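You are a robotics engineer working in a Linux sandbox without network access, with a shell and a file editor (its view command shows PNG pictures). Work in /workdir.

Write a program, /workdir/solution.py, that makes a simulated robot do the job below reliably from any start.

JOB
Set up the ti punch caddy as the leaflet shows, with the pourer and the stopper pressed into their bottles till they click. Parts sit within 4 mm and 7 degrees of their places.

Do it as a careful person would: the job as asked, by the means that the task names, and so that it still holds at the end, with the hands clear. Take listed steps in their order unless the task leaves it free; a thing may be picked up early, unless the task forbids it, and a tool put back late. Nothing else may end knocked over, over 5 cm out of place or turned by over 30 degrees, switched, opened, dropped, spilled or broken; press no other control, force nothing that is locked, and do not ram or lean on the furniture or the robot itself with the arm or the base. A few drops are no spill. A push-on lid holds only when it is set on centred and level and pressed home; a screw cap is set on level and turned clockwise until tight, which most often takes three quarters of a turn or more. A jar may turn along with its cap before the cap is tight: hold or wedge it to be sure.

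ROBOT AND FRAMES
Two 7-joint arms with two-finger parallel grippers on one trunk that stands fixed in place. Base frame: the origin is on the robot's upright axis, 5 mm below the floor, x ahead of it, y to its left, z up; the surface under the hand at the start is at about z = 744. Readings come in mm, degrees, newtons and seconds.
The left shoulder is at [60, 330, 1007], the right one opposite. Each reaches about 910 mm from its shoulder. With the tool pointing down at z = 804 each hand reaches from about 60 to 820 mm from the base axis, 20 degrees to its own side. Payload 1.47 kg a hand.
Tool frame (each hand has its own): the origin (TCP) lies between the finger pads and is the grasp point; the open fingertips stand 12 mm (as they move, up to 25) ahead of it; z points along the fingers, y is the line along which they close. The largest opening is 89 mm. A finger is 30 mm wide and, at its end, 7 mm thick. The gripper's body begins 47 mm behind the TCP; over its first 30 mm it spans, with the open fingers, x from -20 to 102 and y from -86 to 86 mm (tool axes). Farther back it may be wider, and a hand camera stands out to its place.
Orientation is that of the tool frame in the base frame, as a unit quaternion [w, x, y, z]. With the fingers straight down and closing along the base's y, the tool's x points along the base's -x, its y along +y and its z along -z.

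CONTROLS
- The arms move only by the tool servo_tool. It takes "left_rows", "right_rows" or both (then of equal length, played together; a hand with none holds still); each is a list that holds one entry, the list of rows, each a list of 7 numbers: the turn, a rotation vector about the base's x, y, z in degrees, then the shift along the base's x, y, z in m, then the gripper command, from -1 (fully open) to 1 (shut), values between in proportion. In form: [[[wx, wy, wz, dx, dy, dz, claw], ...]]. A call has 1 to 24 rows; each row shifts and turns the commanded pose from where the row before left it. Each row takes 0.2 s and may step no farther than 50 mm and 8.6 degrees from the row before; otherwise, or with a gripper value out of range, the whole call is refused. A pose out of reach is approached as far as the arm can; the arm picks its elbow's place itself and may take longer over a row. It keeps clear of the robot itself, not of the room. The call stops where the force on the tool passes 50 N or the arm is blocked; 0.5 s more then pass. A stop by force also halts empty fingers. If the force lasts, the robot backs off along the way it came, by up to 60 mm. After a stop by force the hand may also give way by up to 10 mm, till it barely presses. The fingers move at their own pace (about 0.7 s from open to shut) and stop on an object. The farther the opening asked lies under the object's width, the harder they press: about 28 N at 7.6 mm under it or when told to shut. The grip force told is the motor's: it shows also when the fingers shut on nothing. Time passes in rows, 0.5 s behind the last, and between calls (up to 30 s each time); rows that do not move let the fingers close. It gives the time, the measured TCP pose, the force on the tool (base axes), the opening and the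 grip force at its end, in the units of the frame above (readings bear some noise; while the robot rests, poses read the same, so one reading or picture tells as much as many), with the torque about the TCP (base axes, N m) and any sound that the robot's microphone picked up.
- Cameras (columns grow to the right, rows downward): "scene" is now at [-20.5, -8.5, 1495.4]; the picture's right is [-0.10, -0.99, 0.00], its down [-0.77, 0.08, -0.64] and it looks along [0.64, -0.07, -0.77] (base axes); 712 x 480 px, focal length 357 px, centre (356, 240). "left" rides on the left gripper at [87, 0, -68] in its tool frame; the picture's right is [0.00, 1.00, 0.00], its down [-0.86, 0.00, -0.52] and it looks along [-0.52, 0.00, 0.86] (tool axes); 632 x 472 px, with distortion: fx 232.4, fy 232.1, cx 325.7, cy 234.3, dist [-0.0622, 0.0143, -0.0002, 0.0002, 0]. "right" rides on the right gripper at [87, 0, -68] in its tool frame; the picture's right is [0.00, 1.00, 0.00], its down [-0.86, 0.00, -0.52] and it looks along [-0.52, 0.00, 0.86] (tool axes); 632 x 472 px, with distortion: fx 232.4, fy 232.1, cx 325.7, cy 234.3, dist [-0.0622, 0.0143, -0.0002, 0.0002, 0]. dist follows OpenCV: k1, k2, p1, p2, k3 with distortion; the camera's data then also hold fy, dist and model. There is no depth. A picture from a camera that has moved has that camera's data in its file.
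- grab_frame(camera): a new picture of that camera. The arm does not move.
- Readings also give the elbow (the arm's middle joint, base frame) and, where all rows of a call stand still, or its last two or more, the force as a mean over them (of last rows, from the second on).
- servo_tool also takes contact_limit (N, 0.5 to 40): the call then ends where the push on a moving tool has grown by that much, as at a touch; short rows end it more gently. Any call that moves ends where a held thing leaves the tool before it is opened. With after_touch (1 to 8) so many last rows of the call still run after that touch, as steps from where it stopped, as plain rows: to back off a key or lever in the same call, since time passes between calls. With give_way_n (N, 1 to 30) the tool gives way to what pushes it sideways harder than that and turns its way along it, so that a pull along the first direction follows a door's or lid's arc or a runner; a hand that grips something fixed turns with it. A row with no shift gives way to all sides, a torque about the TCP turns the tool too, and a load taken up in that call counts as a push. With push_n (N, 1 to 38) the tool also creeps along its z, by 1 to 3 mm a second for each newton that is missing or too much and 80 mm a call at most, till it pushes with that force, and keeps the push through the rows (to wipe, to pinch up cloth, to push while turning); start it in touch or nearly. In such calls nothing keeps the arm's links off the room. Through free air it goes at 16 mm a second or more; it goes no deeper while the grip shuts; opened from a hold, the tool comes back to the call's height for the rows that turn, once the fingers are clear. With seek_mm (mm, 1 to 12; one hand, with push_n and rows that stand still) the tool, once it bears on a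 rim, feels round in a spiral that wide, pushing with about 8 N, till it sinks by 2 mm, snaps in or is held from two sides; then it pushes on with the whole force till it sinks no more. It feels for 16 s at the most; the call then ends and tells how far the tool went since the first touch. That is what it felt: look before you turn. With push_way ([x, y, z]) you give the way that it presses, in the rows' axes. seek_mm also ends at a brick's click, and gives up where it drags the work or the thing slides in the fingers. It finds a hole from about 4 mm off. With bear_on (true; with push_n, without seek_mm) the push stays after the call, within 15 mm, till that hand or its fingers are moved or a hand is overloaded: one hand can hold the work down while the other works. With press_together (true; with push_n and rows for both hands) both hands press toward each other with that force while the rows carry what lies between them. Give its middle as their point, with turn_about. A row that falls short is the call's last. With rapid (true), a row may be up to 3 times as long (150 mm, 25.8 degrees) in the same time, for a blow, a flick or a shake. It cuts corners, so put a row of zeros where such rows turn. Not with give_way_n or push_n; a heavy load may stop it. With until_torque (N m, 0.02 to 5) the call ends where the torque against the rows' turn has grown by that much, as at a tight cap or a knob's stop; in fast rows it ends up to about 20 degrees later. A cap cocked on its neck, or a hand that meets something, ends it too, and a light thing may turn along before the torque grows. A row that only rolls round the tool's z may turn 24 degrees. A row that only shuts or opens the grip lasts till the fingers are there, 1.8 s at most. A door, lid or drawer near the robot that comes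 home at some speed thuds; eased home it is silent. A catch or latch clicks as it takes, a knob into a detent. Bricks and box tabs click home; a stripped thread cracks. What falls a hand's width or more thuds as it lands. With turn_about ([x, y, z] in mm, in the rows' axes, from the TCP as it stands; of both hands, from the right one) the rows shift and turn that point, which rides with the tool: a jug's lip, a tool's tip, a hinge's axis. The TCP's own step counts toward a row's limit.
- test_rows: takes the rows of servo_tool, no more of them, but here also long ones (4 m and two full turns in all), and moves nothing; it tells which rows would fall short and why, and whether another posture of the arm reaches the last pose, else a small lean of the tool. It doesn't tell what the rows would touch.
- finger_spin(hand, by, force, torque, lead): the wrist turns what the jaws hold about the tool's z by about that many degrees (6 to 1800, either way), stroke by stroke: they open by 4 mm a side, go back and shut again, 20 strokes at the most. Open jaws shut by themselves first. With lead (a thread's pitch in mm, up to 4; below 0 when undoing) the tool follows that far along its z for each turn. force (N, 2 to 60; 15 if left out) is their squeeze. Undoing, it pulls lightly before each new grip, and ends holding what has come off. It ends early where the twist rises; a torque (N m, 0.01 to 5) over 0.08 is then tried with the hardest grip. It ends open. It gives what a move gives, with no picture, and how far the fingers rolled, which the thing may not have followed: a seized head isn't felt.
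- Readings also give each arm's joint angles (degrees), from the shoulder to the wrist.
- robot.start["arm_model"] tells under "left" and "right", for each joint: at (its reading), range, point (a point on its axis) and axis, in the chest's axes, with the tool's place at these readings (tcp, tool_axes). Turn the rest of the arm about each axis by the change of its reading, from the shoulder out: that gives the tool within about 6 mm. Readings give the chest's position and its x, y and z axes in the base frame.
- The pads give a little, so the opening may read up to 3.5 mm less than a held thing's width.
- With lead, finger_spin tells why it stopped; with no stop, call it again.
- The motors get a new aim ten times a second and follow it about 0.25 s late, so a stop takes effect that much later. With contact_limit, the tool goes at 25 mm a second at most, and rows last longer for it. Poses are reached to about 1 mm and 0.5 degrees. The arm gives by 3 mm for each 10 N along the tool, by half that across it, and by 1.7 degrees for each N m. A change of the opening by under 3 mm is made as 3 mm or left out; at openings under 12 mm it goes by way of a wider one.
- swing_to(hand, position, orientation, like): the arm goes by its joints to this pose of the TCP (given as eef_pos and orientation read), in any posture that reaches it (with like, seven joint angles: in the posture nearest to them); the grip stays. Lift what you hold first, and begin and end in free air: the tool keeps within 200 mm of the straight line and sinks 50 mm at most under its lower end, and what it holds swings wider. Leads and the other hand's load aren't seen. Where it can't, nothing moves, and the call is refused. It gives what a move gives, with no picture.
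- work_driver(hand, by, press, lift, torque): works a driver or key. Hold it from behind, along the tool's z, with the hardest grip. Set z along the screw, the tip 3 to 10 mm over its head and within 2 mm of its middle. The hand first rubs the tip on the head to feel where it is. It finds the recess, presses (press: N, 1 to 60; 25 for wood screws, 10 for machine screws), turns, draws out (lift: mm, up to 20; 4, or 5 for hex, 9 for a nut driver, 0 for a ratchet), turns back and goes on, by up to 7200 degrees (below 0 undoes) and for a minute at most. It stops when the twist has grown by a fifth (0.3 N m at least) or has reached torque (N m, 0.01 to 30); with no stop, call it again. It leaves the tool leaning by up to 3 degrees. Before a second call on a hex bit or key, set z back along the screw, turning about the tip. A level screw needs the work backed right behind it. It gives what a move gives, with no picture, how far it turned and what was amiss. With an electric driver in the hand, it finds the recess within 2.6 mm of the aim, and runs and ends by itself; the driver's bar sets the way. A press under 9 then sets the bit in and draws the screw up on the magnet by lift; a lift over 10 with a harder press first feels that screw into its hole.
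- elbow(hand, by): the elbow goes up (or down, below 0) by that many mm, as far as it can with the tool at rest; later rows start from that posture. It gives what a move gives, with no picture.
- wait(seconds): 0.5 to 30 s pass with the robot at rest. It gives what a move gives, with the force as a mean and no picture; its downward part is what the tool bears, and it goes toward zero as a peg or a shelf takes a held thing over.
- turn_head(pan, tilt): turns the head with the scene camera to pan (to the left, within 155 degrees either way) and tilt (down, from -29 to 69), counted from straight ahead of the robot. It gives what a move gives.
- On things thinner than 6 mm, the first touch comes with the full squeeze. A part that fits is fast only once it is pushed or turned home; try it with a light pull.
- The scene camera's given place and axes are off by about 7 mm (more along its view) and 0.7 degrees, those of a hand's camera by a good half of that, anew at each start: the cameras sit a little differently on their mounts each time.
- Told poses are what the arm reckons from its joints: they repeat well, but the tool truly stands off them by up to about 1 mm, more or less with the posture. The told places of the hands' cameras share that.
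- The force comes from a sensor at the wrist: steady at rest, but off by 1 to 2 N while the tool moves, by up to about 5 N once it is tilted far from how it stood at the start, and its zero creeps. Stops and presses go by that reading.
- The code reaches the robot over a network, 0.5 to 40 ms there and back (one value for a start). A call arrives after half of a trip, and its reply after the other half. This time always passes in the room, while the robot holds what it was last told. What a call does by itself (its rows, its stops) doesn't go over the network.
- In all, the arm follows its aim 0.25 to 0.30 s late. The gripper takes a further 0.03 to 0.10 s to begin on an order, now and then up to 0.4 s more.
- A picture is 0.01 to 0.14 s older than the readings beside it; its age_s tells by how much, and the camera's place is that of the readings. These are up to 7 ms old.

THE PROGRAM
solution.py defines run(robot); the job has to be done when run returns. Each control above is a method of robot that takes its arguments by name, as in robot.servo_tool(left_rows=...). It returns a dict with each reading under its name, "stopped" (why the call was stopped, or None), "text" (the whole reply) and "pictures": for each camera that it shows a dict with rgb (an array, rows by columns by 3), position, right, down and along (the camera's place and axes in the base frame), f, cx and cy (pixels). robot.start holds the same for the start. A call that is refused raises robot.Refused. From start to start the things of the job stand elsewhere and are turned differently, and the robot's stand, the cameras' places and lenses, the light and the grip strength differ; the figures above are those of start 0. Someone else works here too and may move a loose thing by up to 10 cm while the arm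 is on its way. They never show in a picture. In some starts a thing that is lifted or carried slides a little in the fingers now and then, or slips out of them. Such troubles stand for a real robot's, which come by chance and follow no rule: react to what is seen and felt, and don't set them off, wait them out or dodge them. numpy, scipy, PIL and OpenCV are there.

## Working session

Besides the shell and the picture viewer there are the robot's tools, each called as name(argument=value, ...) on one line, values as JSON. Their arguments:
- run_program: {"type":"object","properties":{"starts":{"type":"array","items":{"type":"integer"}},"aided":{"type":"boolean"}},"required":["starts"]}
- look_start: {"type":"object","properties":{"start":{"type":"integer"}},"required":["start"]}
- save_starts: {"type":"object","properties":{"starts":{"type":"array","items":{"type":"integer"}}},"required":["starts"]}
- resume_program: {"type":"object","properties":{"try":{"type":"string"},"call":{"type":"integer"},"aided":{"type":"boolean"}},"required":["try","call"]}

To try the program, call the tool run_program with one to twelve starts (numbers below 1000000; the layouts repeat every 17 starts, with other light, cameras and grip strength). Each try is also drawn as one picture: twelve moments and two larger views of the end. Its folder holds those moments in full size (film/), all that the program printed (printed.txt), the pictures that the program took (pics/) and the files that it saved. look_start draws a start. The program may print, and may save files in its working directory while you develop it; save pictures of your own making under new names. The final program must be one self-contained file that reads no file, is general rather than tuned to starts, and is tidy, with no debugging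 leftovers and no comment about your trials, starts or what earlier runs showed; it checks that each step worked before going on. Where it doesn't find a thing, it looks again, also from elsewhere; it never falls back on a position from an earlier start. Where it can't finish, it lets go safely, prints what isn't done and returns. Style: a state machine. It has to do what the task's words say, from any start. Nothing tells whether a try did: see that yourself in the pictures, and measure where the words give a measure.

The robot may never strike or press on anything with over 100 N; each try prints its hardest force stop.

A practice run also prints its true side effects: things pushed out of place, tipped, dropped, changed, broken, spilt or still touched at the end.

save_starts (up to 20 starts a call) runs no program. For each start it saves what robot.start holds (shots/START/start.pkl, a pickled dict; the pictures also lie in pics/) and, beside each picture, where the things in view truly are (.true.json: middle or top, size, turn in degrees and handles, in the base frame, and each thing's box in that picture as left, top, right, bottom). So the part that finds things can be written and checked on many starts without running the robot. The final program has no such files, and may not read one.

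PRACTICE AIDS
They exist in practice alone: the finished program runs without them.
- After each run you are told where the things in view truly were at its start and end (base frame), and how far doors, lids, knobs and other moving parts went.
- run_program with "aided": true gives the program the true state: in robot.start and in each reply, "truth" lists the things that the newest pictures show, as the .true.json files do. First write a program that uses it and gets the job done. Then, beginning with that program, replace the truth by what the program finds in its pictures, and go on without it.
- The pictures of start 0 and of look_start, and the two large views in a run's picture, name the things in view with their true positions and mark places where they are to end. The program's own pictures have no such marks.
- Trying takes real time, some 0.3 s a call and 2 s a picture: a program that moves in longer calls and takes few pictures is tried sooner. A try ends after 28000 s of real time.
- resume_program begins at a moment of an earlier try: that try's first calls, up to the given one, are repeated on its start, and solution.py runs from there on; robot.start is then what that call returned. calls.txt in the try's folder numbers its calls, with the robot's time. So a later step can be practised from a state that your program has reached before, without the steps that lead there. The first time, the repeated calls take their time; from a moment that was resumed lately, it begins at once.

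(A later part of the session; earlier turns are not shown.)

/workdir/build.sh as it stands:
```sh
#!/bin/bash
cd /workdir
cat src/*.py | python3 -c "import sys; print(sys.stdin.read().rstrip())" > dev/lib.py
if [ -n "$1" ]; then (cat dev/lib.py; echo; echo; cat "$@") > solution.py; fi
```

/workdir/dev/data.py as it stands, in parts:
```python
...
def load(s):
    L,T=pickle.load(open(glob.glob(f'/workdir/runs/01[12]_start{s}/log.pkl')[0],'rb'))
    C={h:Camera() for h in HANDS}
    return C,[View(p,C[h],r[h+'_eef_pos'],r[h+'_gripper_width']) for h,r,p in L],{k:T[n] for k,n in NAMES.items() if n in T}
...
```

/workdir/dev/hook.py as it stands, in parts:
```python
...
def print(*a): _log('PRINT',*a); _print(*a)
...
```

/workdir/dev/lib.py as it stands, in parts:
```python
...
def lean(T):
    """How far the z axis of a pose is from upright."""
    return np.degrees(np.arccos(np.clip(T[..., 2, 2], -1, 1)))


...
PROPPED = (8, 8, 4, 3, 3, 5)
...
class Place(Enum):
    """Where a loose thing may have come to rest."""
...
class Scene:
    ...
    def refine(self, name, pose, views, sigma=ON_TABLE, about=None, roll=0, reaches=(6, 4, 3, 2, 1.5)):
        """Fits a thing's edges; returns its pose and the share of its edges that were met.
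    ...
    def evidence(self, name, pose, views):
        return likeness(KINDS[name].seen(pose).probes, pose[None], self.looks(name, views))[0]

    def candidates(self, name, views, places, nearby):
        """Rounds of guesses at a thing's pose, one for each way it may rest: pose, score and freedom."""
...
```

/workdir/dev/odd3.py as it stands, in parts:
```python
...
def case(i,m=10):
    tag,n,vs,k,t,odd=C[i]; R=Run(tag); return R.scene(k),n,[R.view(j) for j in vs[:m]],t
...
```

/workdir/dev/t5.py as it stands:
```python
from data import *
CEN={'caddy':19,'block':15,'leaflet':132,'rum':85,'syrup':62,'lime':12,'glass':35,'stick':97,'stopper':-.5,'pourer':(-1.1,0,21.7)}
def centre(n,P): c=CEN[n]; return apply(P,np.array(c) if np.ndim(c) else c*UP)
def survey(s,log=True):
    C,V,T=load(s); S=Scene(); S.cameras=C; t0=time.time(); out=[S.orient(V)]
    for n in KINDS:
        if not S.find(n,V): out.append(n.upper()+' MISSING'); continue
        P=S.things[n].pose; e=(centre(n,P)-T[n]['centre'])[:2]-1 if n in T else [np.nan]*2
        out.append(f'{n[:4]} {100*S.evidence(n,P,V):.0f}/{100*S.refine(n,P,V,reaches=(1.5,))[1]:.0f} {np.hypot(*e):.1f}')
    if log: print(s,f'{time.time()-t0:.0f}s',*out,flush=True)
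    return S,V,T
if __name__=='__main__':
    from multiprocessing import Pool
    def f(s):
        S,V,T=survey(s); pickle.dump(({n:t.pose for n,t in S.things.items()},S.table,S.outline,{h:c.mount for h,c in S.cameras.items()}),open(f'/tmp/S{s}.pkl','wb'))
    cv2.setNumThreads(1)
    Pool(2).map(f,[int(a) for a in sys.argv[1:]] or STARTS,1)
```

```bash
cd /workdir && cat src/35_things.py && cat src/40_view.py
```

```text
# ------------------------------------------------------------------ things

@dataclass(eq=False)
class Kind:
    """What is known of a thing beforehand, in its own frame."""
    shape: Shape
    probes: list                    # (colour, points); the first does not depend on its turn
    pitch: tuple                    # steps of the search for it, in mm and degrees
    rests: tuple = (np.eye(4),)     # the ways it can rest on the table
    look: Shape = None              # what shows in pictures, where that is not its shape
    label: tuple = None             # the radius and the weights of its label
    fallen: "Kind" = None           # its probes and look when it lies, where those differ

    def seen(self, pose):
        return self.fallen if self.fallen and lean(pose) > 45 else self

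    @property
    def tall(self):
        return self.shape.cloud[:, 2].max() > 100

    def rests_like(self, pose):
        """The rests that lean about like the pose, the likest first."""
        rests = sorted(self.rests, key=lambda rest: -dot(rest[2, :3], pose[2, :3]))
        return [rest for rest in rests if abs(lean(rest) - lean(rests[0])) < 9]

    @property
    def sloping(self):
        """The step in which slopes are tried, where it lies with one end on something else."""
        return min(1300 / np.ptp(self.shape.cloud[:, 2]), 22)

    def resting(self, rest):
        return shift(z=-apply(rest, self.shape.cloud)[:, 2].min()) @ rest


@dataclass(eq=False)
class Thing:
    kind: Kind
    pose: np.ndarray

    @property
    def cloud(self):
        return apply(self.pose, self.kind.shape.cloud)


def spine(low, high, count=4):
    return line(low * UP, high * UP, count)


def border(x, y, z, count=8):
    ends = [line((s * x, -y / 2, z), (s * x, y / 2, z), 3) for s in (-1, 1)]
    return np.vstack(ends + [line((-x, s * y, z), (x, s * y, z), count) for s in (-1, 1)])


def board(length, depth, height, holes=()):
    return Shape([Slab(length, (-depth / 2, height), (depth / 2, height), height, 6)],
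                 [round_edge(r, height - 0.5, int(8 + r), x) for x, r in holes])


def bottle(radius, shoulder, neck_radius, neck, top, level, liquid, label):
    body = Shape([Cone(0, shoulder, radius), Cone(shoulder, neck, radius, neck_radius), Cone(neck, top, neck_radius)])
    foil = Cone(neck, top - 4, neck_radius)
    beside = [("table", spine(10, neck, 5) + (0, side * (radius + 13), 0)) for side in (-1, 1)]
    fallen = Kind(
        body,
        [("not table", ring(10, level / 2, 4)), ("warm", spine(10, level - 5, 8)), ("warm", spine(neck + 4, top - 8)),
         ("not warm", spine(-22, top + 16, 2)), *beside],
        (8, 10), look=Shape([Cone(6, level, radius - 3.8), foil], colour="warm", slack=1))
    marks = [round_edge(radius - 3.8, level, 48), round_edge(neck_radius, top - 4, 24),
             round_edge(neck_radius - 0.2, top, 12)]
    return Kind(
        body,
        [(liquid, ring(radius - 8, level, 8)), ("foil", spine(neck - 6, neck + 8)),
         ("not table", spine(top - 8, top, 2)), ("table", ring(radius + 16, level, 12))],
        (8, 360), (np.eye(4), LYING @ shift(z=-level / 2)), Shape([foil], marks), (radius + 0.2, label), fallen)


def glass():
    """Its gilt band shows as a dull ring while it stands, and as a bright arch when it lies."""
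    body, arch = Shape([Cone(0, 70, 21, 28)]), ring(27.7, 66.5, 24)[9:16]
    band = [round_edge(28, 70, 48), round_edge(27.25, 62.8, 32)]
    fallen = Kind(
        body,
        [("gilt", arch[2:5]), ("gilt", arch), ("haze", spine(20, 45)), ("not haze", spine(100, 130))],
        (4, 15), look=Shape(body.pieces, [edge[edge[:, 0] < -7] for edge in band], slack=1))
    return Kind(
        body,
        [("rim", ring(27.5, 67, 12)), ("rim", ring(27.5, 67, 30)),
         ("not rim", np.vstack([ring(17, 67, 8), ring(38, 67, 12)])), ("table", ring(14, 50, 6))],
        (4, 360), (np.eye(4), turn("y", 84.3) @ shift(z=-68)), Shape([], band), fallen=fallen)


def page(across, heights):
    return np.vstack([line((-across, 0.56 * z - 97, z), (across, 0.56 * z - 97, z), 6) for z in heights])


LYING = turn("y", 90)
SEATS = {"rum": -121.9, "syrup": -47.8, "lime": 20.9, "glass": 89.4, "stick": 145}      # along the caddy
BORES = {"rum": 26.85, "syrup": 22.1, "glass": 23.4, "stick": 3.95}                     # radii of the deep seats
BEND, SPOUT = (-1.7, 0, 43), (-12.1, 0, 60)
PRONGS = ring(14.8, 191.4, 5)

# A label spans LABEL_ARC to either side of its bottle's -y. It is told from the glass by the tones
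# at some heights, weighted as here: on the label their sum is positive.
LABEL_ARC = 70
RUM_LABEL = dict.fromkeys((39, 43), (-1.15, -0.2, -1.25)) | dict.fromkeys((49, 52), (-0.25, -0.05, 1.45))
SYRUP_LABEL = dict.fromkeys((44, 61), (0.2, -2.15, 1.25)) | {71: (-1.25, 1.8, -1.65)}

KINDS = {
    "caddy": Kind(
        board(336, 90, 36, [(SEATS[name], radius) for name, radius in BORES.items()]),
        [("walnut", ring(30, 36, 6)), ("walnut", border(160, 37, 36)), ("table", border(186, 66, 0)),
         ("hollow", np.vstack([ring(17, 36, 8, SEATS[name]) for name in ("rum", "syrup", "glass")]))],
        (14, 10)),
    "leaflet": Kind(
        Shape([Slab(420, (0.56 * z - 97, z), (0.56 * z - 60, z + 66), 2, 15) for z in range(1, 200, 66)]
              + [Slab(420, (-97, 2), (97, 2), 2, 30), Slab(260, (15, 200), (97, 2), 2, 30)]),
        [("paper", ring(30, 170, 4)), ("paper", page(200, (10, 90, 170, 255))),
         ("not paper", np.vstack([page(200, (-18, 283)), page(228, (40, 130, 220))[[0, 5, 6, 11, 12, 17]]]))],
        (25, 10), look=Shape([Slab(420, (-97, 2), (51, 265), 2, 15)])),
    "block": Kind(
        board(180, 52, 29),
        [("pale", ring(16, 29, 6)), ("pale", border(85, 21, 29)), ("not pale", border(106, 42, 15))],
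        (8, 10)),
    "rum": bottle(26, 108, 12.6, 140, 170, 97.6, "amber", RUM_LABEL),
    "syrup": bottle(21, 75, 11.3, 102.5, 125, 69.8, "ruby", SYRUP_LABEL),
    "lime": Kind(
        Shape([Dome(25.4, 24)], colour="lime", slack=2),
        [("lime", ring(18, 6, 8)), ("not lime", ring(34, 6, 8))],
        (8, 360)),
    "stopper": Kind(
        Shape([Cone(-14.5, -13, 5, 6), Cone(-13, 0, 6), Cone(0, 12.5, 11.9), Cone(12.5, 14, 11.9, 10.5)]),
        [("red", spine(6, 8, 2)), ("red", ring(8, 8, 6)), ("cork", spine(-13, -8, 3))],
        (5, 20), tuple(turn("y", a) @ shift(z=-7) for a in (90, 180))),
    "pourer": Kind(
        Shape([Cone(-17.6, -15.5, 5.6, 6.9), Cone(-15.5, 0, 6.9), Cone(0, 12, 12.75), Cone(12, 16.5, 12.3, 4),
               Cone(16.5, 38, 4.1, 3.55), Cone(38, BEND, 3.55, 3.35), Cone(BEND, SPOUT, 3.35, 2.3, 3)]),
        [("black", ring(7, 5, 4)), ("black", np.vstack([ring(9, 5, 6), spine(-16, -8)])),
         ("steel", np.vstack([spine(22, 42), line(BEND, SPOUT, 4, 0.15)])),
         ("not black", np.vstack([ring(21, 5, 8), ring(8, 28, 4), spine(-30, -26, 2)]))],
        (5, 8), tuple(LYING @ turn("z", a) @ shift(z=-5) for a in (148, -148))),
    "stick": Kind(
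        Shape([Cone(0, 4, 2.2, 3.6), Cone(4, 185.5, 3.6)] + [Cone(185.5, p, 1.75, weight=1.5) for p in PRONGS]),
        [("pale", spine(90, 94, 2)), ("pale", spine(20, 180, 9)), ("cork", ring(9, 189, 5)),
         ("cork", spine(3, 8, 2)), ("not cork", spine(-9, -5, 2)),
         ("not cork", np.vstack([ring(14, z, 4)[1::2] for z in (10, 60, 110, 160)]))],
        (5, 4), (turn("y", 86.6) @ shift(z=-92), turn("y", 87.4) @ turn("z", 36) @ shift(z=-92))),
    "glass": glass(),
}


@dataclass
class Part:
    """Where a part belongs, and how it can be held.

    A hold is the tool's tilt from the part's axis, a height on that axis, and how far that point
    lies from the fingertips and from the pads' lower side. A pinch only serves to move a lying
    part to a better spot: it is a height on the axis, the width there, and the jaws' skew.
    """
    base: str                       # the thing that takes it
    seat: np.ndarray                # its pose in that thing's frame
    depth: float                    # how far it goes in
    entered: float                  # the height over its seat below which it may be let go
    period: int                     # the turn after which it looks the same; 0 if it is round
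    width: float                    # at a hold
    holds: list
    pinches: tuple = ()
    cap: float = 0                  # the height at which it is pressed home, if it has to be
    twists: tuple = ()              # its holds once it is seated, where those differ
    belly: tuple = None             # the width and the holds once it has fallen, where those differ
    soft: bool = False

    @property
    def shallow(self):
        """Whether its height does not tell if it is in its seat or on the rim."""
        return self.depth < self.entered


def neck_holds(z, half):
    shares = (0, 1, 2), (15, 0.9, 1.5), (30, 0.85, 1.1), (45, 0.85, 0.85), (60, 1.1, 0.85), (75, 1.3, 0.9)
    return [(tilt, z, half * tip, min(half * side, 15)) for tilt, tip, side in shares]


def belly_holds(z):
    return [(tilt, z, 12, 15) for tilt in (45, 60, 75, 90)]


def collar_holds(z):
    return [(90, z, 9, 8), (75, z, 5.5, 13), (60, z, 6, 22), (45, z, 6, 23), (25, z, 4, 10), (0, z, 5, 15)]


PARTS = {
    "rum": Part("caddy", shift(SEATS["rum"], 0, 14), 24, 10, 360, 24.6, neck_holds(158, 12),
                [(height, 52, 0) for height in (70, 92, 40)], belly=(52, belly_holds(75))),
    "pourer": Part("rum", shift(z=170), 18, 13.5, 360, 25.6, collar_holds(6),
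                   [(6, 25.6, 0), (6, 28, 25), (-10, 13.8, 0), (30, 6.4, 0)], 15,
                   [(0, 6, 3.5, 15), (15, 6, 3, 10), (30, 7, 4, 8), (45, 7, 4, 6), (90, 6, 9, 3.5)]),
    "syrup": Part("caddy", shift(SEATS["syrup"], 0, 18), 20, 9, 360, 22.2, neck_holds(116, 9),
                  [(height, 42, 0) for height in (55, 25)], belly=(42, belly_holds(53))),
    "stopper": Part("syrup", shift(z=125), 15, 11, 0, 23.6, collar_holds(7),
                    [(8, 23.6, 0), (-9, 12, 0), (7, 27, 30), (7, 26.5, 45),
                     (1.3, 32, 60), (0.7, 32, 70), (0.2, 30.5, 80), (0, 29, 90)], 14),
    "lime": Part("caddy", shift(SEATS["lime"], 0, 33), 5, 9, 0, 51,
                 [(0, 6, 3, 15), (15, 7.5, 3, 8), (30, 8.5, 4, 6), (45, 9.2, 5, 5), (60, 8.6, 6, 4)], soft=True),
    "glass": Part("caddy", shift(SEATS["glass"], 0, 24), 14, 7, 0, 56,
                  [(tilt, 68, 16, 15) for tilt in range(0, 61, 15)] + [(75, 54, 14, 15), (90, 50, 14, 15)],
                  [(58, 56, 0), (35, 52, 0), (12, 47, 0)]),
    "stick": Part("caddy", shift(SEATS["stick"], 0, 7), 31, 15, 72, 7,
                  [(90, 125, 6.5, 15), (90, 100, 5, 15), (75, 145, 5.5, 19), (60, 150, 5.5, 23)],
                  [(height, 7, 0) for height in (162, 150, 110, 70, 25)]),
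}

# From where a seated part is measured: the height looked at, the camera's distance and elevation,
# its best bearings in the part's frame, and the least number of such views.
AROUND = range(0, 360, 30)
SIGHTS = {
    "rum": (90, 180, 42, (-25, -155), 1),
    "pourer": (25, 105, 42, (150, 210, 180, 300, 330), 2),
    "syrup": (60, 160, 42, (-25, -155), 1),
    "stopper": (5, 130, 55, AROUND, 0),
    "lime": (10, 150, 45, AROUND, 2),
    "glass": (55, 170, 62, AROUND, 0),
    "stick": (175, 120, 55, AROUND, 1),
}


# ------------------------------------------------------------------- views

FAR = 1000.0

# Ranges of redness, blueness and lightness, as logarithms and against the table's own colour.
COLOURS = {
    "table": ((-0.7, 0.17), (-0.22, 0.3), (-1.3, 0.7)),
    "walnut": ((0.5, 1.1), (-0.55, 0.0), (-0.75, 0.1)),
    "hollow": ((0.4, 1.3), (-1.0, 0.1), (-4.0, -0.65)),
    "pale": ((0.26, 0.62), (-0.45, -0.13), (-0.25, 0.9)),
    "cork": ((0.33, 1.0), (-0.8, -0.13), (-1.0, 0.9)),
    "warm": ((0.3, 1.6), (-2.0, 0.06), (-1.2, 0.9)),
    "paper": ((0.25, 0.62), (-0.16, 0.14), (-0.35, 0.9)),
    "amber": ((0.42, 0.8), (-1.5, -0.45), (-0.1, 0.7)),
    "ruby": ((0.62, 1.2), (-0.7, 0.1), (-0.85, -0.2)),
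    "foil": ((0.15, 0.65), (-1.3, -0.55), (-1.0, -0.3)),
    "gilt": ((0.2, 1.0), (-2.0, -0.15), (-1.0, 1.2)),
    "haze": ((0.11, 0.6), (-0.14, 0.3), (-0.7, 1.2)),
    "black": ((0.05, 0.65), (-0.3, 0.25), (-4.0, -0.5)),
    "steel": ((0.15, 0.55), (-0.14, 0.4), (-0.75, 0.9)),
    "lime": ((-0.5, 0.24), (-3.0, -0.45), (-0.9, 0.7)),
    "red": ((1.15, 4.0), (-1.2, 0.5), (-3.0, 0.0)),
}
GLAZED = ("amber", "ruby", "foil")      # these wash out when seen from steeply above


def sample(image, uv):
    """The image's values at pixel positions of shape (..., 2); zero outside the image."""
    flat = np.clip(uv, -9, 9999).reshape(-1, 2).astype(np.float32)
    grid = np.resize(flat, (len(flat) // 512 + 1, 512, 2))
    values = cv2.remap(image, grid, None, cv2.INTER_LINEAR)
    return values.reshape(-1, *image.shape[2:])[:len(flat)].reshape(uv.shape[:-1] + image.shape[2:])


class Camera:
    """Where a hand's camera sits on the tool: as it is told, and as it is measured."""

    def __init__(self):
        self.told = shift(87.5, 0.3, -68.7) @ turn("y", -31.13) @ turn("z", 90)
        self.mount = self.told


class View:
    """One picture of a hand's camera, with the state of that hand."""

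    def __init__(self, picture, camera, position, width):
        self.camera, self.width = camera, width
        axes = Rotation.from_matrix(np.c_[picture["right"], picture["down"], picture["along"]])
        self.tool = shift(*position)
        self.tool[:3, :3] = axes.as_matrix() @ camera.told[:3, :3].T
        self.focal = np.array([picture["f"], picture.get("fy", picture["f"])])
        self.centre = np.array([picture["cx"], picture["cy"]])
        self.distortion = picture.get("dist", np.zeros(5))
        self.image = cv2.GaussianBlur(picture["rgb"].astype(np.float32), (0, 0), 0.6)
        self.maps = {}

    @cached_property
    def tones(self):
        """Redness, blueness and lightness of each pixel against the table, the teal expanse."""
        red, green, blue = cv2.split(np.log(self.image + 4))
        tones = np.array([red - green, blue - green, green])
        teal = (tones[0] < -0.11) & (np.abs(tones[1] + 0.15) < 0.18) & (green > 3.7)
        if teal.sum() < 500:
            return tones - np.float32([-0.22, -0.14, 4.75])[:, None, None]
        return tones - np.median(tones[:, teal], axis=1)[:, None, None]

    def colour_map(self, name):
        """How much each pixel is of that colour, from 0 to 255."""
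        if name not in self.maps:
            if name == "rim":
                dull = self.tones[2] + self.tones[1] - self.tones[0]
                ridge = cv2.morphologyEx(dull, cv2.MORPH_BLACKHAT, np.ones((7, 7)))
                found = np.clip(4 * ridge - 0.2, 0, 1)
            else:
                inside = [np.minimum(tone - low, high - tone)
                          for tone, (low, high) in zip(self.tones, COLOURS[name])]
                found = np.clip(np.min(inside, axis=0) / 0.12 + 0.5, 0, 1)
            if name in GLAZED:
                found = np.maximum(found, 0.35 * (1 - self.colour_map("table") / 255))
            self.maps[name] = cv2.convertScaleAbs(cv2.GaussianBlur(found, (0, 0), 0.7), alpha=255)
        return self.maps[name]

    def colour(self, name, uv):
        """How much the picture is of that colour, or "not" of it, at these pixels; from 0 to 1."""
        share = sample(self.colour_map(name.removeprefix("not ")), uv) / 255
        return 1 - share if name.startswith("not ") else share

    @property
    def pose(self):
        return self.tool @ self.camera.mount

    def pixels(self, points):
        """Where points, given in the camera's frame, appear."""
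        k1, k2, p1, p2, _ = self.distortion
        depth = np.maximum(points[..., 2], 1)
        x, y = points[..., 0] / depth, points[..., 1] / depth
        r2 = np.minimum(x * x + y * y, 5)
        gain = 1 + (k1 + k2 * r2) * r2 + 2 * (p1 * y + p2 * x)
        return np.stack([x * gain + p2 * r2, y * gain + p1 * r2], axis=-1) * self.focal + self.centre

    def project(self, points):
        return self.pixels(apply(inv(self.pose), points))

    def cover(self, things=()):
        """For each pixel, how far below the camera the view is sure to be free of these things."""
        height = self.pose[2, 3]
        hulls = [(height - hull[:, 2].max(), hull) for thing in things
                 for hull in (apply(thing.pose, piece.hull) for piece in thing.kind.shape.pieces)]
        hulls += [(-FAR, apply(self.tool, corners(solid))) for solid in gripper(self.width)[:9]]
        free = np.zeros(self.image.shape[:2], np.float32)
        free[3:-3, 3:-3] = 2 * FAR
        for drop, hull in sorted(hulls, key=lambda entry: -entry[0]):
            local = apply(inv(self.pose), hull)
            if local[:, 2].min() > 5:
                outline = cv2.convexHull(self.pixels(local).round().astype(np.int32))
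                cv2.fillConvexPoly(free, outline, FAR + drop)
        return cv2.erode(free, np.ones((5, 5)))

    def sees(self, points, cover, uv=None):
        uv = self.project(points) if uv is None else uv
        return sample(cover, uv) > FAR + self.pose[2, 3] - points[..., 2]

    def cross_edge(self, uv, normal, reach, colour):
        """The offset and strength of the likeliest edge along each normal, of that colour if one is named."""
        steps = np.arange(-reach - 1, reach + 1.01, 0.5)
        across = uv[:, None] + normal[:, None] * steps[:, None]
        sideways = normal[:, None, ::-1] * (-1, 1)
        profile = sum(sample(self.image, across + k * sideways) for k in (-1, 0, 1)) / 3
        slope = np.linalg.norm(profile[:, 2:] - profile[:, :-2], axis=2)
        if colour:
            sides = [self.colour(colour, across[:, 1:-1] + k * normal[:, None]) for k in (-2.5, 2.5)]
            slope *= np.clip(3 * np.abs(sides[0] - sides[1]) - 0.5, 0, 1)
        before, here, after = slope[:, :-2], slope[:, 1:-1], slope[:, 2:]
        peaks = here * (here >= before) * (here >= after)
        merit = peaks / (peaks + 12) * np.exp(-(steps[2:-2] / reach) ** 2)
        best = np.arange(len(uv)), merit.argmax(1)
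        bend = np.minimum(before - 2 * here + after, -1e-6)
        return steps[2:-2][best[1]] + 0.25 * np.clip((before - after) / bend, -1, 1)[best], peaks[best]


def fit_edges(tracks, place, sigma, reaches):
    """Finds the x, about zero within sigma, that lays the shapes' edges on the pictures' edges.

    tracks lists (view, shape, cover), and place(x) each shape's pose in its camera's frame.
    Returns x and the share of the visible edges that were met.
    """
    sigma = np.maximum(sigma, 1e-4)
    x = np.zeros(len(sigma))
    for reach in reaches:
        points, normals, found, weights, near = [], [], [], [], []
        for (view, shape, cover), T in zip(tracks, place(x)):
            edge = shape.edges(inv(T)[:3, 3])
            if cover is not None:
                edge = edge[view.sees(apply(view.pose @ T, edge[:, :3]), cover)]
            uv = view.pixels(apply(T, edge[:, :3]))
            normal = unit(view.pixels(apply(T, edge[:, :3] + 0.1 * edge[:, 3:])) - uv)[:, ::-1] * (1, -1)
            offset, strength = view.cross_edge(uv, normal, reach, shape.colour)
            points.append(edge[:, :3])
            normals.append(normal)
            found.append(uv + normal * offset[:, None])
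            weights.append(np.clip((strength - 3) / 15, 0, 1))
            near.append(np.maximum(0.9, shape.slack * view.focal[0] / apply(T, edge[:, :3])[:, 2]))
        normals, found, weights = np.vstack(normals), np.vstack(found), np.hstack(weights)

        def misses(x):
            uv = [track[0].pixels(apply(T, p)) for track, T, p in zip(tracks, place(x), points)]
            return dot(np.vstack(uv) - found, normals)

        miss = misses(x)
        J = np.stack([(misses(x + 1e-3 * e) - miss) / 1e-3 for e in np.eye(len(x))], axis=1)
        step = np.zeros(len(x))
        for _ in range(8):
            w = 4 * weights / (1 + ((miss + J @ step) / (reach / 3)) ** 2) ** 2
            H = J.T @ (J * w[:, None]) + np.diag(sigma ** -2)
            step = -np.linalg.solve(H, J.T @ (w * miss) + x / sigma ** 2)
        x = x + step
    met = (np.abs(miss + J @ step) < np.hstack(near)) & (weights > 0.1)
    return x, met.sum() / max(len(met), 12 * min(len(tracks), 10))
```

```bash
cd /workdir && cat src/80_job.py && diff old/src48/50_scene.py src/50_scene.py; diff old/src48/35_things.py src/35_things.py
```

```text
# ----------------------------------------------------------------- the job

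LOOKOUTS = ([(660, 430, 10, 40), (730, 130, -17, 45), (470, 120, -28, 35), (430, 330, 50, 35)],
            [(560, 520, 20, 30), (760, 280, 0, 50), (620, 40, -25, 35), (380, 200, -15, 15)],
            [(640, 330, 60, 40), (560, 200, -55, 30), (340, 450, 35, 25)])
MOST_TROUBLES = 16
MOST_PUSH = 44      # N
MOST_LAG = 27       # mm by which a pressing tool may stay behind its aim and not count as blocked


def probing_pattern():
    """Offsets at which to feel for a seat: a little across the pads (x), and farther along them (y)."""
    spots = [(1.8 * i, 2.1 * (j + i % 2 / 2), 0) for i in range(-2, 3) for j in range(-5, 6)]
    return sorted((s for s in spots if np.hypot(2.6 * s[0], s[1]) < 11), key=lambda s: np.hypot(1.5 * s[0], s[1]))


class State(Enum):
    RISE = auto()
    SURVEY = auto()
    CHOOSE = auto()
    PLAN = auto()
    REACH = auto()
    GRASP = auto()
    ADJUST = auto()
    LIFT = auto()
    CARRY = auto()
    LAY = auto()
    INSERT = auto()
    RELEASE = auto()
    INSPECT = auto()
    PRESS = auto()
    RECOVER = auto()
    FINISH = auto()
    DONE = auto()


class Job:
    """The state machine. Each state is the method of its name, and returns the next state."""

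    def __init__(self, robot):
        self.robot, self.scene, self.state = robot, Scene(), State.RISE
        self.arms = [Arm(robot, hand, self.scene) for hand in HANDS]
        self.arms[0].other, self.arms[1].other = self.arms[::-1]
        self.arm, self.name, self.transfer = self.arms[0], None, None
        self.way_back = None            # the posture over the spot from which the held part came
        self.calibrated = False
        self.placed, self.pressed = {}, {}      # by part, any doubt that is left about that step
        self.spurned = []               # tool poses at which a grasp has led to trouble
        self.missed = np.zeros(3)       # where a part last failed to show before the hand
        self.visits, self.failures = Counter(), Counter()

    def run(self):
        while self.state is not State.DONE and self.failures.total() < MOST_TROUBLES + 4:
            self.visits[self.state, self.name] += 1
            try:
                self.state = getattr(self, self.state.name.lower())()
            except (Trouble, self.robot.Refused) as trouble:
                print(f"{self.state.name.lower()}: {trouble}")
                self.failures[self.state, self.name] += 1
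                self.state = State.RECOVER
        lacking = [f"the {name} {self.shortfall(name)}" for name in PARTS if self.shortfall(name)]
        print(f"Not done: {'; '.join(lacking)}." if lacking else "The caddy is set up.")

    def shortfall(self, name):
        """What is undone or in doubt about a part, if anything."""
        if not self.scene.seated(name):
            return "is not in its seat"
        if PARTS[name].cap and name not in self.pressed:
            return "is not pressed home"
        return self.placed.get(name, "is not checked in its seat") or self.pressed.get(name)

    @property
    def undone(self):
        return [name for name, part in PARTS.items()
                if name not in self.placed or (part.cap and name not in self.pressed)]

    @property
    def failed(self):
        """How often the present state has gone wrong for the present part."""
        return self.failures[self.state, self.name]

    @property
    def thing(self):
        return self.scene.things[self.transfer.name]

    def use(self, arm):
        arm.other.park()
        self.arm = arm

    def accept(self, done, doubt=None):
        """Ticks off the present part among those placed or those pressed."""
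        done[self.name] = doubt
        return State.CHOOSE

    def rise(self):
        """Takes both hands up and out to the sides, the outer one first."""
        for arm in sorted(self.arms, key=lambda arm: -arm.side * arm.pose[1, 3]):
            high = shift(z=HIGH - arm.pose[2, 3]) @ arm.pose
            arm.move(high, shift(y=arm.side * PARK[1] - high[1, 3]) @ high, pace=35)
        for arm in self.arms:
            arm.assume(arm.parked)
        return State.SURVEY

    def survey(self):
        """Looks over the table, from more places if something is missing."""
        scene, views = self.scene, []
        for lookouts, merit in zip(LOOKOUTS, MERITS):
            for arm in (self.arm, self.arm.other):
                self.use(arm)
                for lookout in (*lookouts, PARK):
                    arm.travel(arm.lookout(*lookout))
                    arm.jaws(OPEN)
                    views.append(arm.look())
            self.calibrated = self.calibrated or scene.orient(views)
            missing = [name for name in KINDS if not (self.calibrated and scene.account_for(name, views, merit))]
            for name in PARTS:
                if name in missing or not scene.seated(name):
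                    self.placed.pop(name, None)
                if not scene.seated(name):
                    self.pressed.pop(name, None)
            lost = [name for name in missing if not scene.seated(name)]
            if not lost:
                return State.CHOOSE
        print(f"Not found: {', '.join(lost)}.")
        return State.FINISH

    def choose(self):
        """Turns to the leaflet's next step; after the last, has everything looked over once more."""
        if not self.undone:
            reviewed, self.name = self.name is None or self.visits[State.SURVEY, None] > 1, None
            return State.FINISH if reviewed else State.SURVEY
        self.name = self.undone[0]
        if self.name in self.placed:
            return State.PRESS
        return State.INSPECT if self.scene.seated(self.name) else State.PLAN

    def plan(self):
        """Finds the next transfer; while the caddy is empty, first those of parts that it would cut off."""
        name, seated, transfer = self.name, self.scene.seated(self.name), None
        if self.visits[State.PLAN, name] <= (40 if seated else 25) and self.visits[State.ADJUST, name] <= 6:
            if not (self.placed or seated) and self.visits[State.LAY, name] < 4:
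                transfer = fetching(self.scene, self.arms, self.spurned)
            transfer = transfer or next_transfer(self.scene, self.arms, name, self.spurned)
        if transfer:
            self.transfer = transfer
            return State.REACH
        if seated:
            return self.accept(self.placed, "may be turned or lean in its seat")
        if self.failed < 2:
            raise Trouble(f"no way found to set the {name}")
        return State.FINISH

    def reach(self):
        """Brings the hand before the part and sees whether that is still there; in doubt, a survey decides."""
        transfer, planned = self.transfer, self.thing.pose
        self.use(transfer.arm)
        self.arm.travel(transfer.posture, transfer.width + 2 * PLAY)
        view = self.arm.look()
        self.scene.watch(view, transfer.name)
        there = (self.scene.evidence(transfer.name, planned, [view]) > 0.45 if transfer.blind
                 else self.scene.locate(transfer.name, [view]))
        if not there and np.linalg.norm(planned[:3, 3] - self.missed) > 8:
            self.missed = planned[:3, 3]
            raise Trouble(f"the {transfer.name} does not show where it was")
        change = difference(planned @ transfer.grasp, self.thing.pose @ transfer.grasp)
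        return State.GRASP if np.abs(change).max() < 8 else State.PLAN

    def grasp(self):
        """Goes in, closes the jaws, and checks by their width that they have the part."""
        arm, transfer = self.arm, self.transfer
        take, space = self.thing.pose @ transfer.grasp, Space(self.scene, arm, [transfer.name])
        arm.jaws(space.opening(take, transfer.width))
        if not (arm.move(backed(take, 35)) and arm.move(take, pace=4, contact_limit=4)):
            arm.move(backed(take))
            raise Trouble(f"the fingers met something on the way to the {transfer.name}")
        arm.grip(transfer.width, PARTS[transfer.name].soft)
        if not arm.gripping or abs(arm.width - transfer.width) > min(3 + transfer.width / 6, 9):
            self.let_go()
            raise Trouble(f"the fingers missed the {transfer.name}")
        if self.scene.seated(transfer.name):
            return State.ADJUST
        along_pads = difference(np.eye(4), inv(arm.pose) @ take) * (1, 0, 1, 0, 1, 0)
        self.thing.pose = arm.pose @ nudged(np.eye(4), along_pads) @ inv(transfer.grasp)
        return State.LIFT

    def check_grip(self):
        if not self.arm.gripping:
            raise Trouble(f"the {self.transfer.name} has left the grip")

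    def bring(self, *poses, **options):
        """Moves the held part straight through the poses; false if something stopped it."""
        grasp = inv(self.thing.pose) @ self.arm.pose
        arrived = self.arm.move(*(pose @ grasp for pose in poses), **options)
        self.thing.pose = self.arm.pose @ inv(grasp)
        self.check_grip()
        return arrived

    def look_in_hand(self):
        """Measures how the part lies in the fingers; if that keeps failing, the grip's readings must do."""
        name, view = self.transfer.name, self.arm.look()
        self.check_grip()
        if not (self.transfer.blind or self.scene.track_held(name, view) or self.failed > 1):
            raise Trouble(f"the {name} has shifted in the grip")
        self.scene.watch(view, name)
        return view

    def let_go(self):
        arm = self.arm
        space = Space(self.scene, arm, [self.transfer.name])
        arm.jaws(space.opening(arm.pose, max(self.transfer.width, arm.width)))
        arm.move(backed(arm.pose, 15), pace=8)
        arm.move(backed(arm.pose, STANDOFF - 15))
        self.way_back = None

    def adjust(self):
        """Turns and straightens a seated part where it stands."""
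        poses = righting(PARTS[self.name], self.thing.pose, self.transfer.target)
        self.bring(*(shift(z=1.5) @ pose for pose in poses), poses[-1])
        return State.RELEASE

    def lift(self):
        """Raises the part clear of what it rests on, and sees that it came along."""
        if not self.bring(self.scene.hover(self.transfer.name, self.thing.pose), pace=8):
            raise Trouble(f"the {self.transfer.name} does not come free")
        self.way_back = self.arm.joints
        self.look_in_hand()
        return State.CARRY

    def carry(self):
        """Takes the part over its target; turned from it, if it has rolled too far in the fingers."""
        arm, name, transfer = self.arm, self.transfer.name, self.transfer
        grasp, space = inv(self.thing.pose) @ arm.pose, Space(self.scene, arm, [name])
        if not self.scene.seated(name, transfer.target):
            roll = heading((transfer.grasp @ inv(grasp))[:, 0])
            transfer.target = transfer.target @ turn("z", roll)
        for angle in sorted(range(-45, 46, 5), key=abs):
            target = spun(transfer.target, angle)
            way = [self.scene.hover(name, target) @ grasp, target @ grasp, backed(target @ grasp)]
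            posture = space.posture(way, arm.joints)
            if (posture is not None and space.hand_room(way[0], transfer.width) > 0
                    and all(space.hand_room(T, transfer.width + PLAY) > -3 for T in way)):
                transfer.target = target
                arm.travel(posture, held=name)
                return State.INSERT if self.scene.seated(name, target) else State.LAY
        raise Trouble(f"the {name} cannot be set down with this grip")

    def lay(self):
        """Sets the part down on the table, to wait for another grip."""
        self.look_in_hand()
        self.bring(shift(z=6) @ self.transfer.target, pace=6)
        self.bring(shift(z=-2) @ self.transfer.target, pace=2.5, contact_limit=3)
        return State.RELEASE

    def insert(self):
        """Lines the part up over its seat and lowers it, feeling around till it goes in."""
        scene, name = self.scene, self.transfer.name
        part, view = PARTS[name], self.look_in_hand()
        if scene.in_sight(part.base, view) > 0.05:
            if not (scene.track(part.base, [view], UNMOVED, least=0.35) or scene.locate(part.base, [view])):
                raise Trouble(f"the {part.base} is no longer there")
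        moved = (scene.seat(name) - self.transfer.target)[:3, 3]
        target = self.transfer.target = shift(*moved) @ self.transfer.target
        if np.linalg.norm(moved) > 8:
            return State.CARRY
        for x, y, _ in apply(turn("z", heading(self.arm.pose[:, 1])), probing_pattern()):
            above, home = (shift(x, y, z) @ target for z in (part.depth + 6, 2.5 if part.cap else -2.5))
            self.bring(above, pace=6)
            for limit in (3, 4):
                self.bring(home, pace=2.5, contact_limit=limit)
                if self.thing.pose[2, 3] - target[2, 3] < part.entered:
                    return State.RELEASE
            self.bring(above, pace=6)
        raise Trouble(f"the {name} does not go in")

    def release(self):
        """Opens the jaws and backs away; a part on the table is seen to have stayed there."""
        name = self.transfer.name
        self.let_go()
        self.scene.settle(name, self.scene.seated(name, self.transfer.target))
        if self.scene.seated(name):
            return State.INSPECT
        if not self.scene.locate(name, [self.arm.look()]):
            raise Trouble(f"the {name} did not stay where it was laid")
        return State.PLAN

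    def inspect(self):
        """Measures a seated part from several sides."""
        name, scene = self.name, self.scene
        if self.failed > 1:
            return self.accept(self.placed, "could not be measured in its seat")
        views = [self.arm.look()]
        while len(views) <= SIGHTS[name][-1] or not scene.measure(name, views):
            if len(views) > 4:
                raise Trouble(f"the {name} does not show in its seat")
            arm, posture = viewpoint(scene, self.arms, self.arm, name, views)
            self.use(arm)
            arm.travel(posture)
            views.append(arm.look())
        if not scene.seated(name) or abs(scene.misturn(name)) > GOOD_TURN or scene.leans(name):
            return State.PLAN
        return self.accept(self.placed)

    def press(self):
        """Presses a plug down with the fingertips till it clicks."""
        name, scene = self.name, self.scene
        if self.failed > 2:
            return self.accept(self.pressed, "was not heard to click")
        arm, posture, touch, opening = pressing(scene, self.arms, name)
        self.use(arm)
        arm.travel(posture, opening)
        before = scene.things[name].pose
        scene.track(name, [arm.look()], UNMOVED)
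        touch = shift(*(scene.things[name].pose - before)[:3, 3]) @ touch
        arm.move(backed(touch, 50), shift(z=4) @ touch, pace=5, contact_limit=6)
        if arm.push_till_click():
            self.accept(self.pressed)
        arm.move(shift(z=6) @ touch, pace=8)
        arm.move(backed(touch, 60))
        if name not in self.pressed:
            raise Trouble(f"the {name} did not click")
        if not scene.track(name, [arm.look()], UNMOVED, least=0.3):
            raise Trouble(f"the {name} has given way to the side")
        return State.CHOOSE

    def recover(self):
        """After a step that went wrong, sets down what the hand holds, if possible where it was."""
        arm, way_back, self.way_back = self.arm, self.way_back, None
        for name in (self.name, "pourer"):      # a survey would not show that these have turned
            self.placed.pop(name, None)
        if self.transfer:
            self.spurned.append(self.transfer.source @ self.transfer.grasp)
        if arm.gripping:
            if way_back is not None:
                arm.travel(way_back, held=self.transfer.name)
            arm.move(shift(z=self.scene.table - arm.pose[2, 3]) @ arm.pose, pace=3, contact_limit=3)
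            self.let_go()
        elif self.transfer and arm.opening < self.transfer.width:
            clear = shift(z=50) @ arm.pose
            if not arm.move(clear):             # the report of a slip may end the first move
                arm.move(clear)
        return State.SURVEY if self.failures.total() < MOST_TROUBLES else State.FINISH

    def finish(self):
        self.arm.park()
        return State.DONE


def run(robot):
    Job(robot).run()
116a117,126
>     def spots(self, name, place, spots):
>         """Those of the spots at which a thing may rest in that place, each with its height."""
>         room, ledge, level = self.room(spots, name), self.ledge(spots), np.full(len(spots), self.table)
>         if place is Place.TABLE:
>             return np.c_[spots, level][(room > 9) & (self.inset(spots) > 20)]
>         if place is Place.BOARD:
>             return np.c_[spots, level + ledge][ledge > 0]
>         beside = cKDTree(spots[ledge > 0]).query(spots)[0] < 70
>         return np.vstack([np.c_[spots, level + rise][beside] for rise in (6, 20, 34)])
> 
176,177c186,187
<         raised, propped = place is Place.BOARD, place is Place.PROPPED
<         base, (pitch, turning) = shift(z=self.table) @ kind.resting(rest), kind.pitch
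---
>         (pitch, turning), propped = kind.pitch, place is Place.PROPPED
>         steps = np.array([pitch, pitch, 8 * propped, turning, kind.sloping * propped])
179,181c189
<         spots = grid(area, pitch)
<         room = self.room(spots, name)
<         free = self.ledge(spots) > 0 if raised else room < 70 if propped else (room > 9) & (self.inset(spots) > 20)
---
>         spots = self.spots(name, place, grid(area, pitch))
184,186c192,193
<             T = turn("z", places[:, 2]) @ base
<             T[:, :2, 3] += places[:, :2]
<             T[:, 2, 3] += raised and self.ledge(places[:, :2])
---
>             T = turn("z", places[:, 3]) @ turn("y", places[:, 4]) @ rest
>             T[:, :3, 3] += places[:, :3] + (kind.resting(rest) - rest)[:3, 3]
195c202
<         likely = np.c_[spots, np.zeros(len(spots))][free]
---
>         likely = np.c_[spots, np.zeros((len(spots), 2))]
199c206,207
<             places, tries = likely, np.arange(0, 360, turning)[:, None] * UP
---
>             places = likely
>             tries = grid([(0, 0)] * 3 + [(0, 360 // turning - 1), (-3 * propped, 3 * propped)], 1) * steps
201,202c209,210
<                 places, score = fittest((places[:, None] + tries).reshape(-1, 3), kind.probes, count)
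<                 tries = grid([(-1, 1)] * 3, 1) * (pitch, pitch, turning) * scale
---
>                 places, score = fittest((places[:, None] + tries).reshape(-1, 5), kind.probes, count)
>                 tries = np.unique(grid([(-1, 1)] * 5, 1) * steps, axis=0) * scale
241a250
>         rests = kind.rests_like(self.things[name].pose) if nearby else kind.rests
243c252
<             rests, sigma = (kind.props, PROPPED) if place is Place.PROPPED else (kind.rests, ON_TABLE)
---
>             sigma = PROPPED if place is Place.PROPPED else ON_TABLE
245c254
<                         for rest in (kind.rests_like(self.things[name].pose) if nearby else rests)]
---
>                         for rest in rests if sigma is ON_TABLE or 45 < lean(rest) < 135]
346,348c355,358
<         """Whether a part has fallen into its seat."""
<         _, met = self.refine(name, self.seat(name), views, (4, 4, 2, 1, 1, 0))
<         if met > 0.55:
---
>         """Whether a part has left its spot and fallen into its seat."""
>         there = (self.refine(name, self.things[name].pose, views, UNMOVED)[1] < 0.55
>                  and self.refine(name, self.seat(name), views, (4, 4, 2, 1, 1, 0))[1] > 0.55)
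>         if there:
350c360
<         return met > 0.55
---
>         return there
27,29c27,29
<     def props(self):
<         """The ways in which a tall thing may lie with one end on something else."""
<         return [turn("y", angle) @ self.rests[-1] for angle in (-19, -13, -7, 7, 13, 19)] if self.tall else []
---
>     def sloping(self):
>         """The step in which slopes are tried, where it lies with one end on something else."""
>         return min(1300 / np.ptp(self.shape.cloud[:, 2]), 22)
193c193
<                 belly=(52, belly_holds(75))),
---
>                 [(height, 52, 0) for height in (70, 92, 40)], belly=(52, belly_holds(75))),
198c198
<                   belly=(42, belly_holds(53))),
---
>                   [(height, 42, 0) for height in (55, 25)], belly=(42, belly_holds(53))),
205c205,206
<                   [(tilt, 68, 16, 15) for tilt in range(0, 61, 15)] + [(75, 54, 14, 15), (90, 50, 14, 15)]),
---
>                   [(tilt, 68, 16, 15) for tilt in range(0, 61, 15)] + [(75, 54, 14, 15), (90, 50, 14, 15)],
>                   [(58, 56, 0), (35, 52, 0), (12, 47, 0)]),
```

```bash
cd /workdir && cat dev/odd2.py dev/odd3.py; ls /tmp/cases.pkl /tmp/TP.pkl
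```

```text
from r import *
from t5 import centre
C=pickle.load(open('/tmp/cases.pkl','rb'))
def f(i):
    tag,n,vs,k,t,odd=C[i]; R=Run(tag); S=R.scene(k); t0=time.time(); m=10 if len(vs)!=8 else 8
    for rnd,merit in zip((m,2*m,99),MERITS):
        V=[R.view(j) for j in vs[:rnd]]; ok=S.account_for(n,V,merit)
        if ok: break
    P=S.things[n].pose; e=centre(n,P)-t['centre']; good=ok and np.abs(e).max()<5 and abs(lean(P)-t['tilt'])<8
    print('ok ' if good else 'BAD',i,tag,n,'odd' if odd else '',bool(ok),len(V),e.round(1),f"tilt {lean(P):.0f}/{t['tilt']} ev {S.evidence(n,P,V):.2f} met {S.refine(n,P,V,reaches=(1.5,))[1]:.2f} {time.time()-t0:.0f}s",flush=True)
if __name__=='__main__':
    from multiprocessing import Pool
    cv2.setNumThreads(1)
    Pool(2).map(f,[int(a) for a in sys.argv[1:]] or range(len(C)),1)
from r import *
from t5 import centre
C=pickle.load(open('/tmp/cases.pkl','rb'))
def case(i,m=10):
    tag,n,vs,k,t,odd=C[i]; R=Run(tag); return R.scene(k),n,[R.view(j) for j in vs[:m]],t
def true_pose(S,n,V,t):
    best=None
    for h in range(0,360,3):
        for rest in KINDS[n].rests:
            if not 45<lean(rest)<135: continue
            P=turn('z',h)@turn('y',t['tilt']-lean(rest))@rest; P=shift(*(np.add(t['centre'],(.7,.7,0))-centre(n,P)))@P
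            best=(best or [])+[P]
    K=KINDS[n].fallen or KINDS[n]; sc=likeness(K.probes,np.array(best),S.looks(n,V)); return best[sc.argmax()],sc.max()
def show(S,n,V,P,k=4,size=250):
    K=KINDS[n].seen(P); out=[]; c=centre(n,P)
    for v in sorted([v for v in V if v.sees(c[None],v.cover())[0]],key=lambda v:np.linalg.norm(v.pose[:3,3]-c))[:k]:
        W=apply(P,(K.look or K.shape).edges(apply(inv(P),v.pose[:3,3]))[:,:3]); out.append(crop(v,v.project(W),size))
    return out+[0*out[0]]*(k-len(out))
if __name__=='__main__':
    ims=[]
    for i in map(int,sys.argv[1:]):
        S,n,V,t=case(i); P,sc=true_pose(S,n,V,t); Q,met=S.refine(n,P,V,PROPPED)
        K=KINDS[n].seen(P); print(i,n,f'{sc:.2f}',[f'{c}:{shown(c,apply(P,p),S.looks(n,V)):.2f}' for c,p in K.probes],f'met {met:.2f}',(centre(n,Q)-t['centre']).round(1),lean(Q).round(),t['tilt']); ims+=show(S,n,V,Q,3)
    sheet(ims,6)
/tmp/TP.pkl
/tmp/cases.pkl
```

```bash
cd /workdir && ./build.sh && export OMP_NUM_THREADS=1 OPENBLAS_NUM_THREADS=1 && cat > dev/odd4.py <<'E'
from odd3 import *
TP=pickle.load(open('/tmp/TP.pkl','rb'))
def f(i):
    S,n,V,t=case(i); t0=time.time(); out=[f'== {i} {n} tilt {t["tilt"]}']
    if i in TP: P=TP[i]; out.append(f'truth ev {S.evidence(n,P,V):.2f} met {S.refine(n,P,V,PROPPED)[1]:.2f}')
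    for gs in S.candidates(n,V,[Place.PROPPED],False):
        for g,sc,sig in gs:
            Q,met=S.refine(n,g,V,sig); out.append(f'  {sc:.2f} {(centre(n,g)-t["centre"]).round()} {lean(g):.0f} -> {met:.2f} {(centre(n,Q)-t["centre"]).round()} {lean(Q):.0f} {time.time()-t0:.0f}s')
    print('\n'.join(out),flush=True)
if __name__=='__main__':
    from multiprocessing import Pool
    cv2.setNumThreads(1)
    print(type(TP), list(TP)[:20])
    Pool(2).map(f,[int(a) for a in sys.argv[1:]],1)
E
cd dev && timeout 560 python odd4.py 59 61 8 54
```

```text
<class 'dict'> [7, 8, 9, 30, 38, 40, 42, 43, 50, 55, 59, 54, 61]
== 59 rum tilt 66
truth ev 0.78 met 0.50
  0.93 [ -87. -205.  -24.] 88 -> 0.27 [ -84. -196.  -10.] 77 6s
  0.92 [ -93. -234.  -16.] 100 -> 0.21 [ -91. -241.  -13.] 79 11s
  0.92 [ 10.  11. -25.] 87 -> 0.24 [  8.   4. -23.] 86 15s
  0.94 [ 13.   7. -27.] 85 -> 0.39 [  8.   5. -18.] 85 18s
== 61 syrup tilt 122
truth ev 0.57 met 0.54
  0.89 [-77. 139.  -5.] 88 -> 0.10 [-93. 120.  -5.] 85 6s
  0.86 [-200.  -61.   -4.] 97 -> 0.23 [-198.  -75.   15.] 85 12s
  0.84 [-102.  141.   -6.] 90 -> 0.09 [-78. 135. -14.] 91 16s
  0.83 [-198.   -9.    9.] 71 -> 0.23 [-191.   -8.   15.] 73 21s
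== 8 rum tilt 83
truth ev 0.76 met 0.55
  0.92 [ 1.  2. -5.] 85 -> 0.26 [ 5. -6. -3.] 95 6s
  0.90 [  23. -135.   -1.] 92 -> 0.23 [  26. -138.   12.] 76 11s
  0.90 [  21. -150.   -1.] 92 -> 0.35 [  29. -150.   -2.] 91 15s
  0.81 [  93. -248.    3.] 95 -> 0.24 [  98. -240.   -8.] 95 18s
== 54 syrup tilt 113
truth ev 0.61 met 0.43
  0.92 [ -0.   2. -10.] 94 -> 0.37 [ 3.  1. -1.] 102 6s
  0.87 [106.  60.   3.] 88 -> 0.10 [125.  72.  -5.] 90 10s
  0.83 [ -38. -162.    5.] 69 -> 0.24 [ -34. -149.   20.] 76 14s
  0.85 [77. 65.  3.] 87 -> 0.13 [106.  61.  -8.] 87 17s
```

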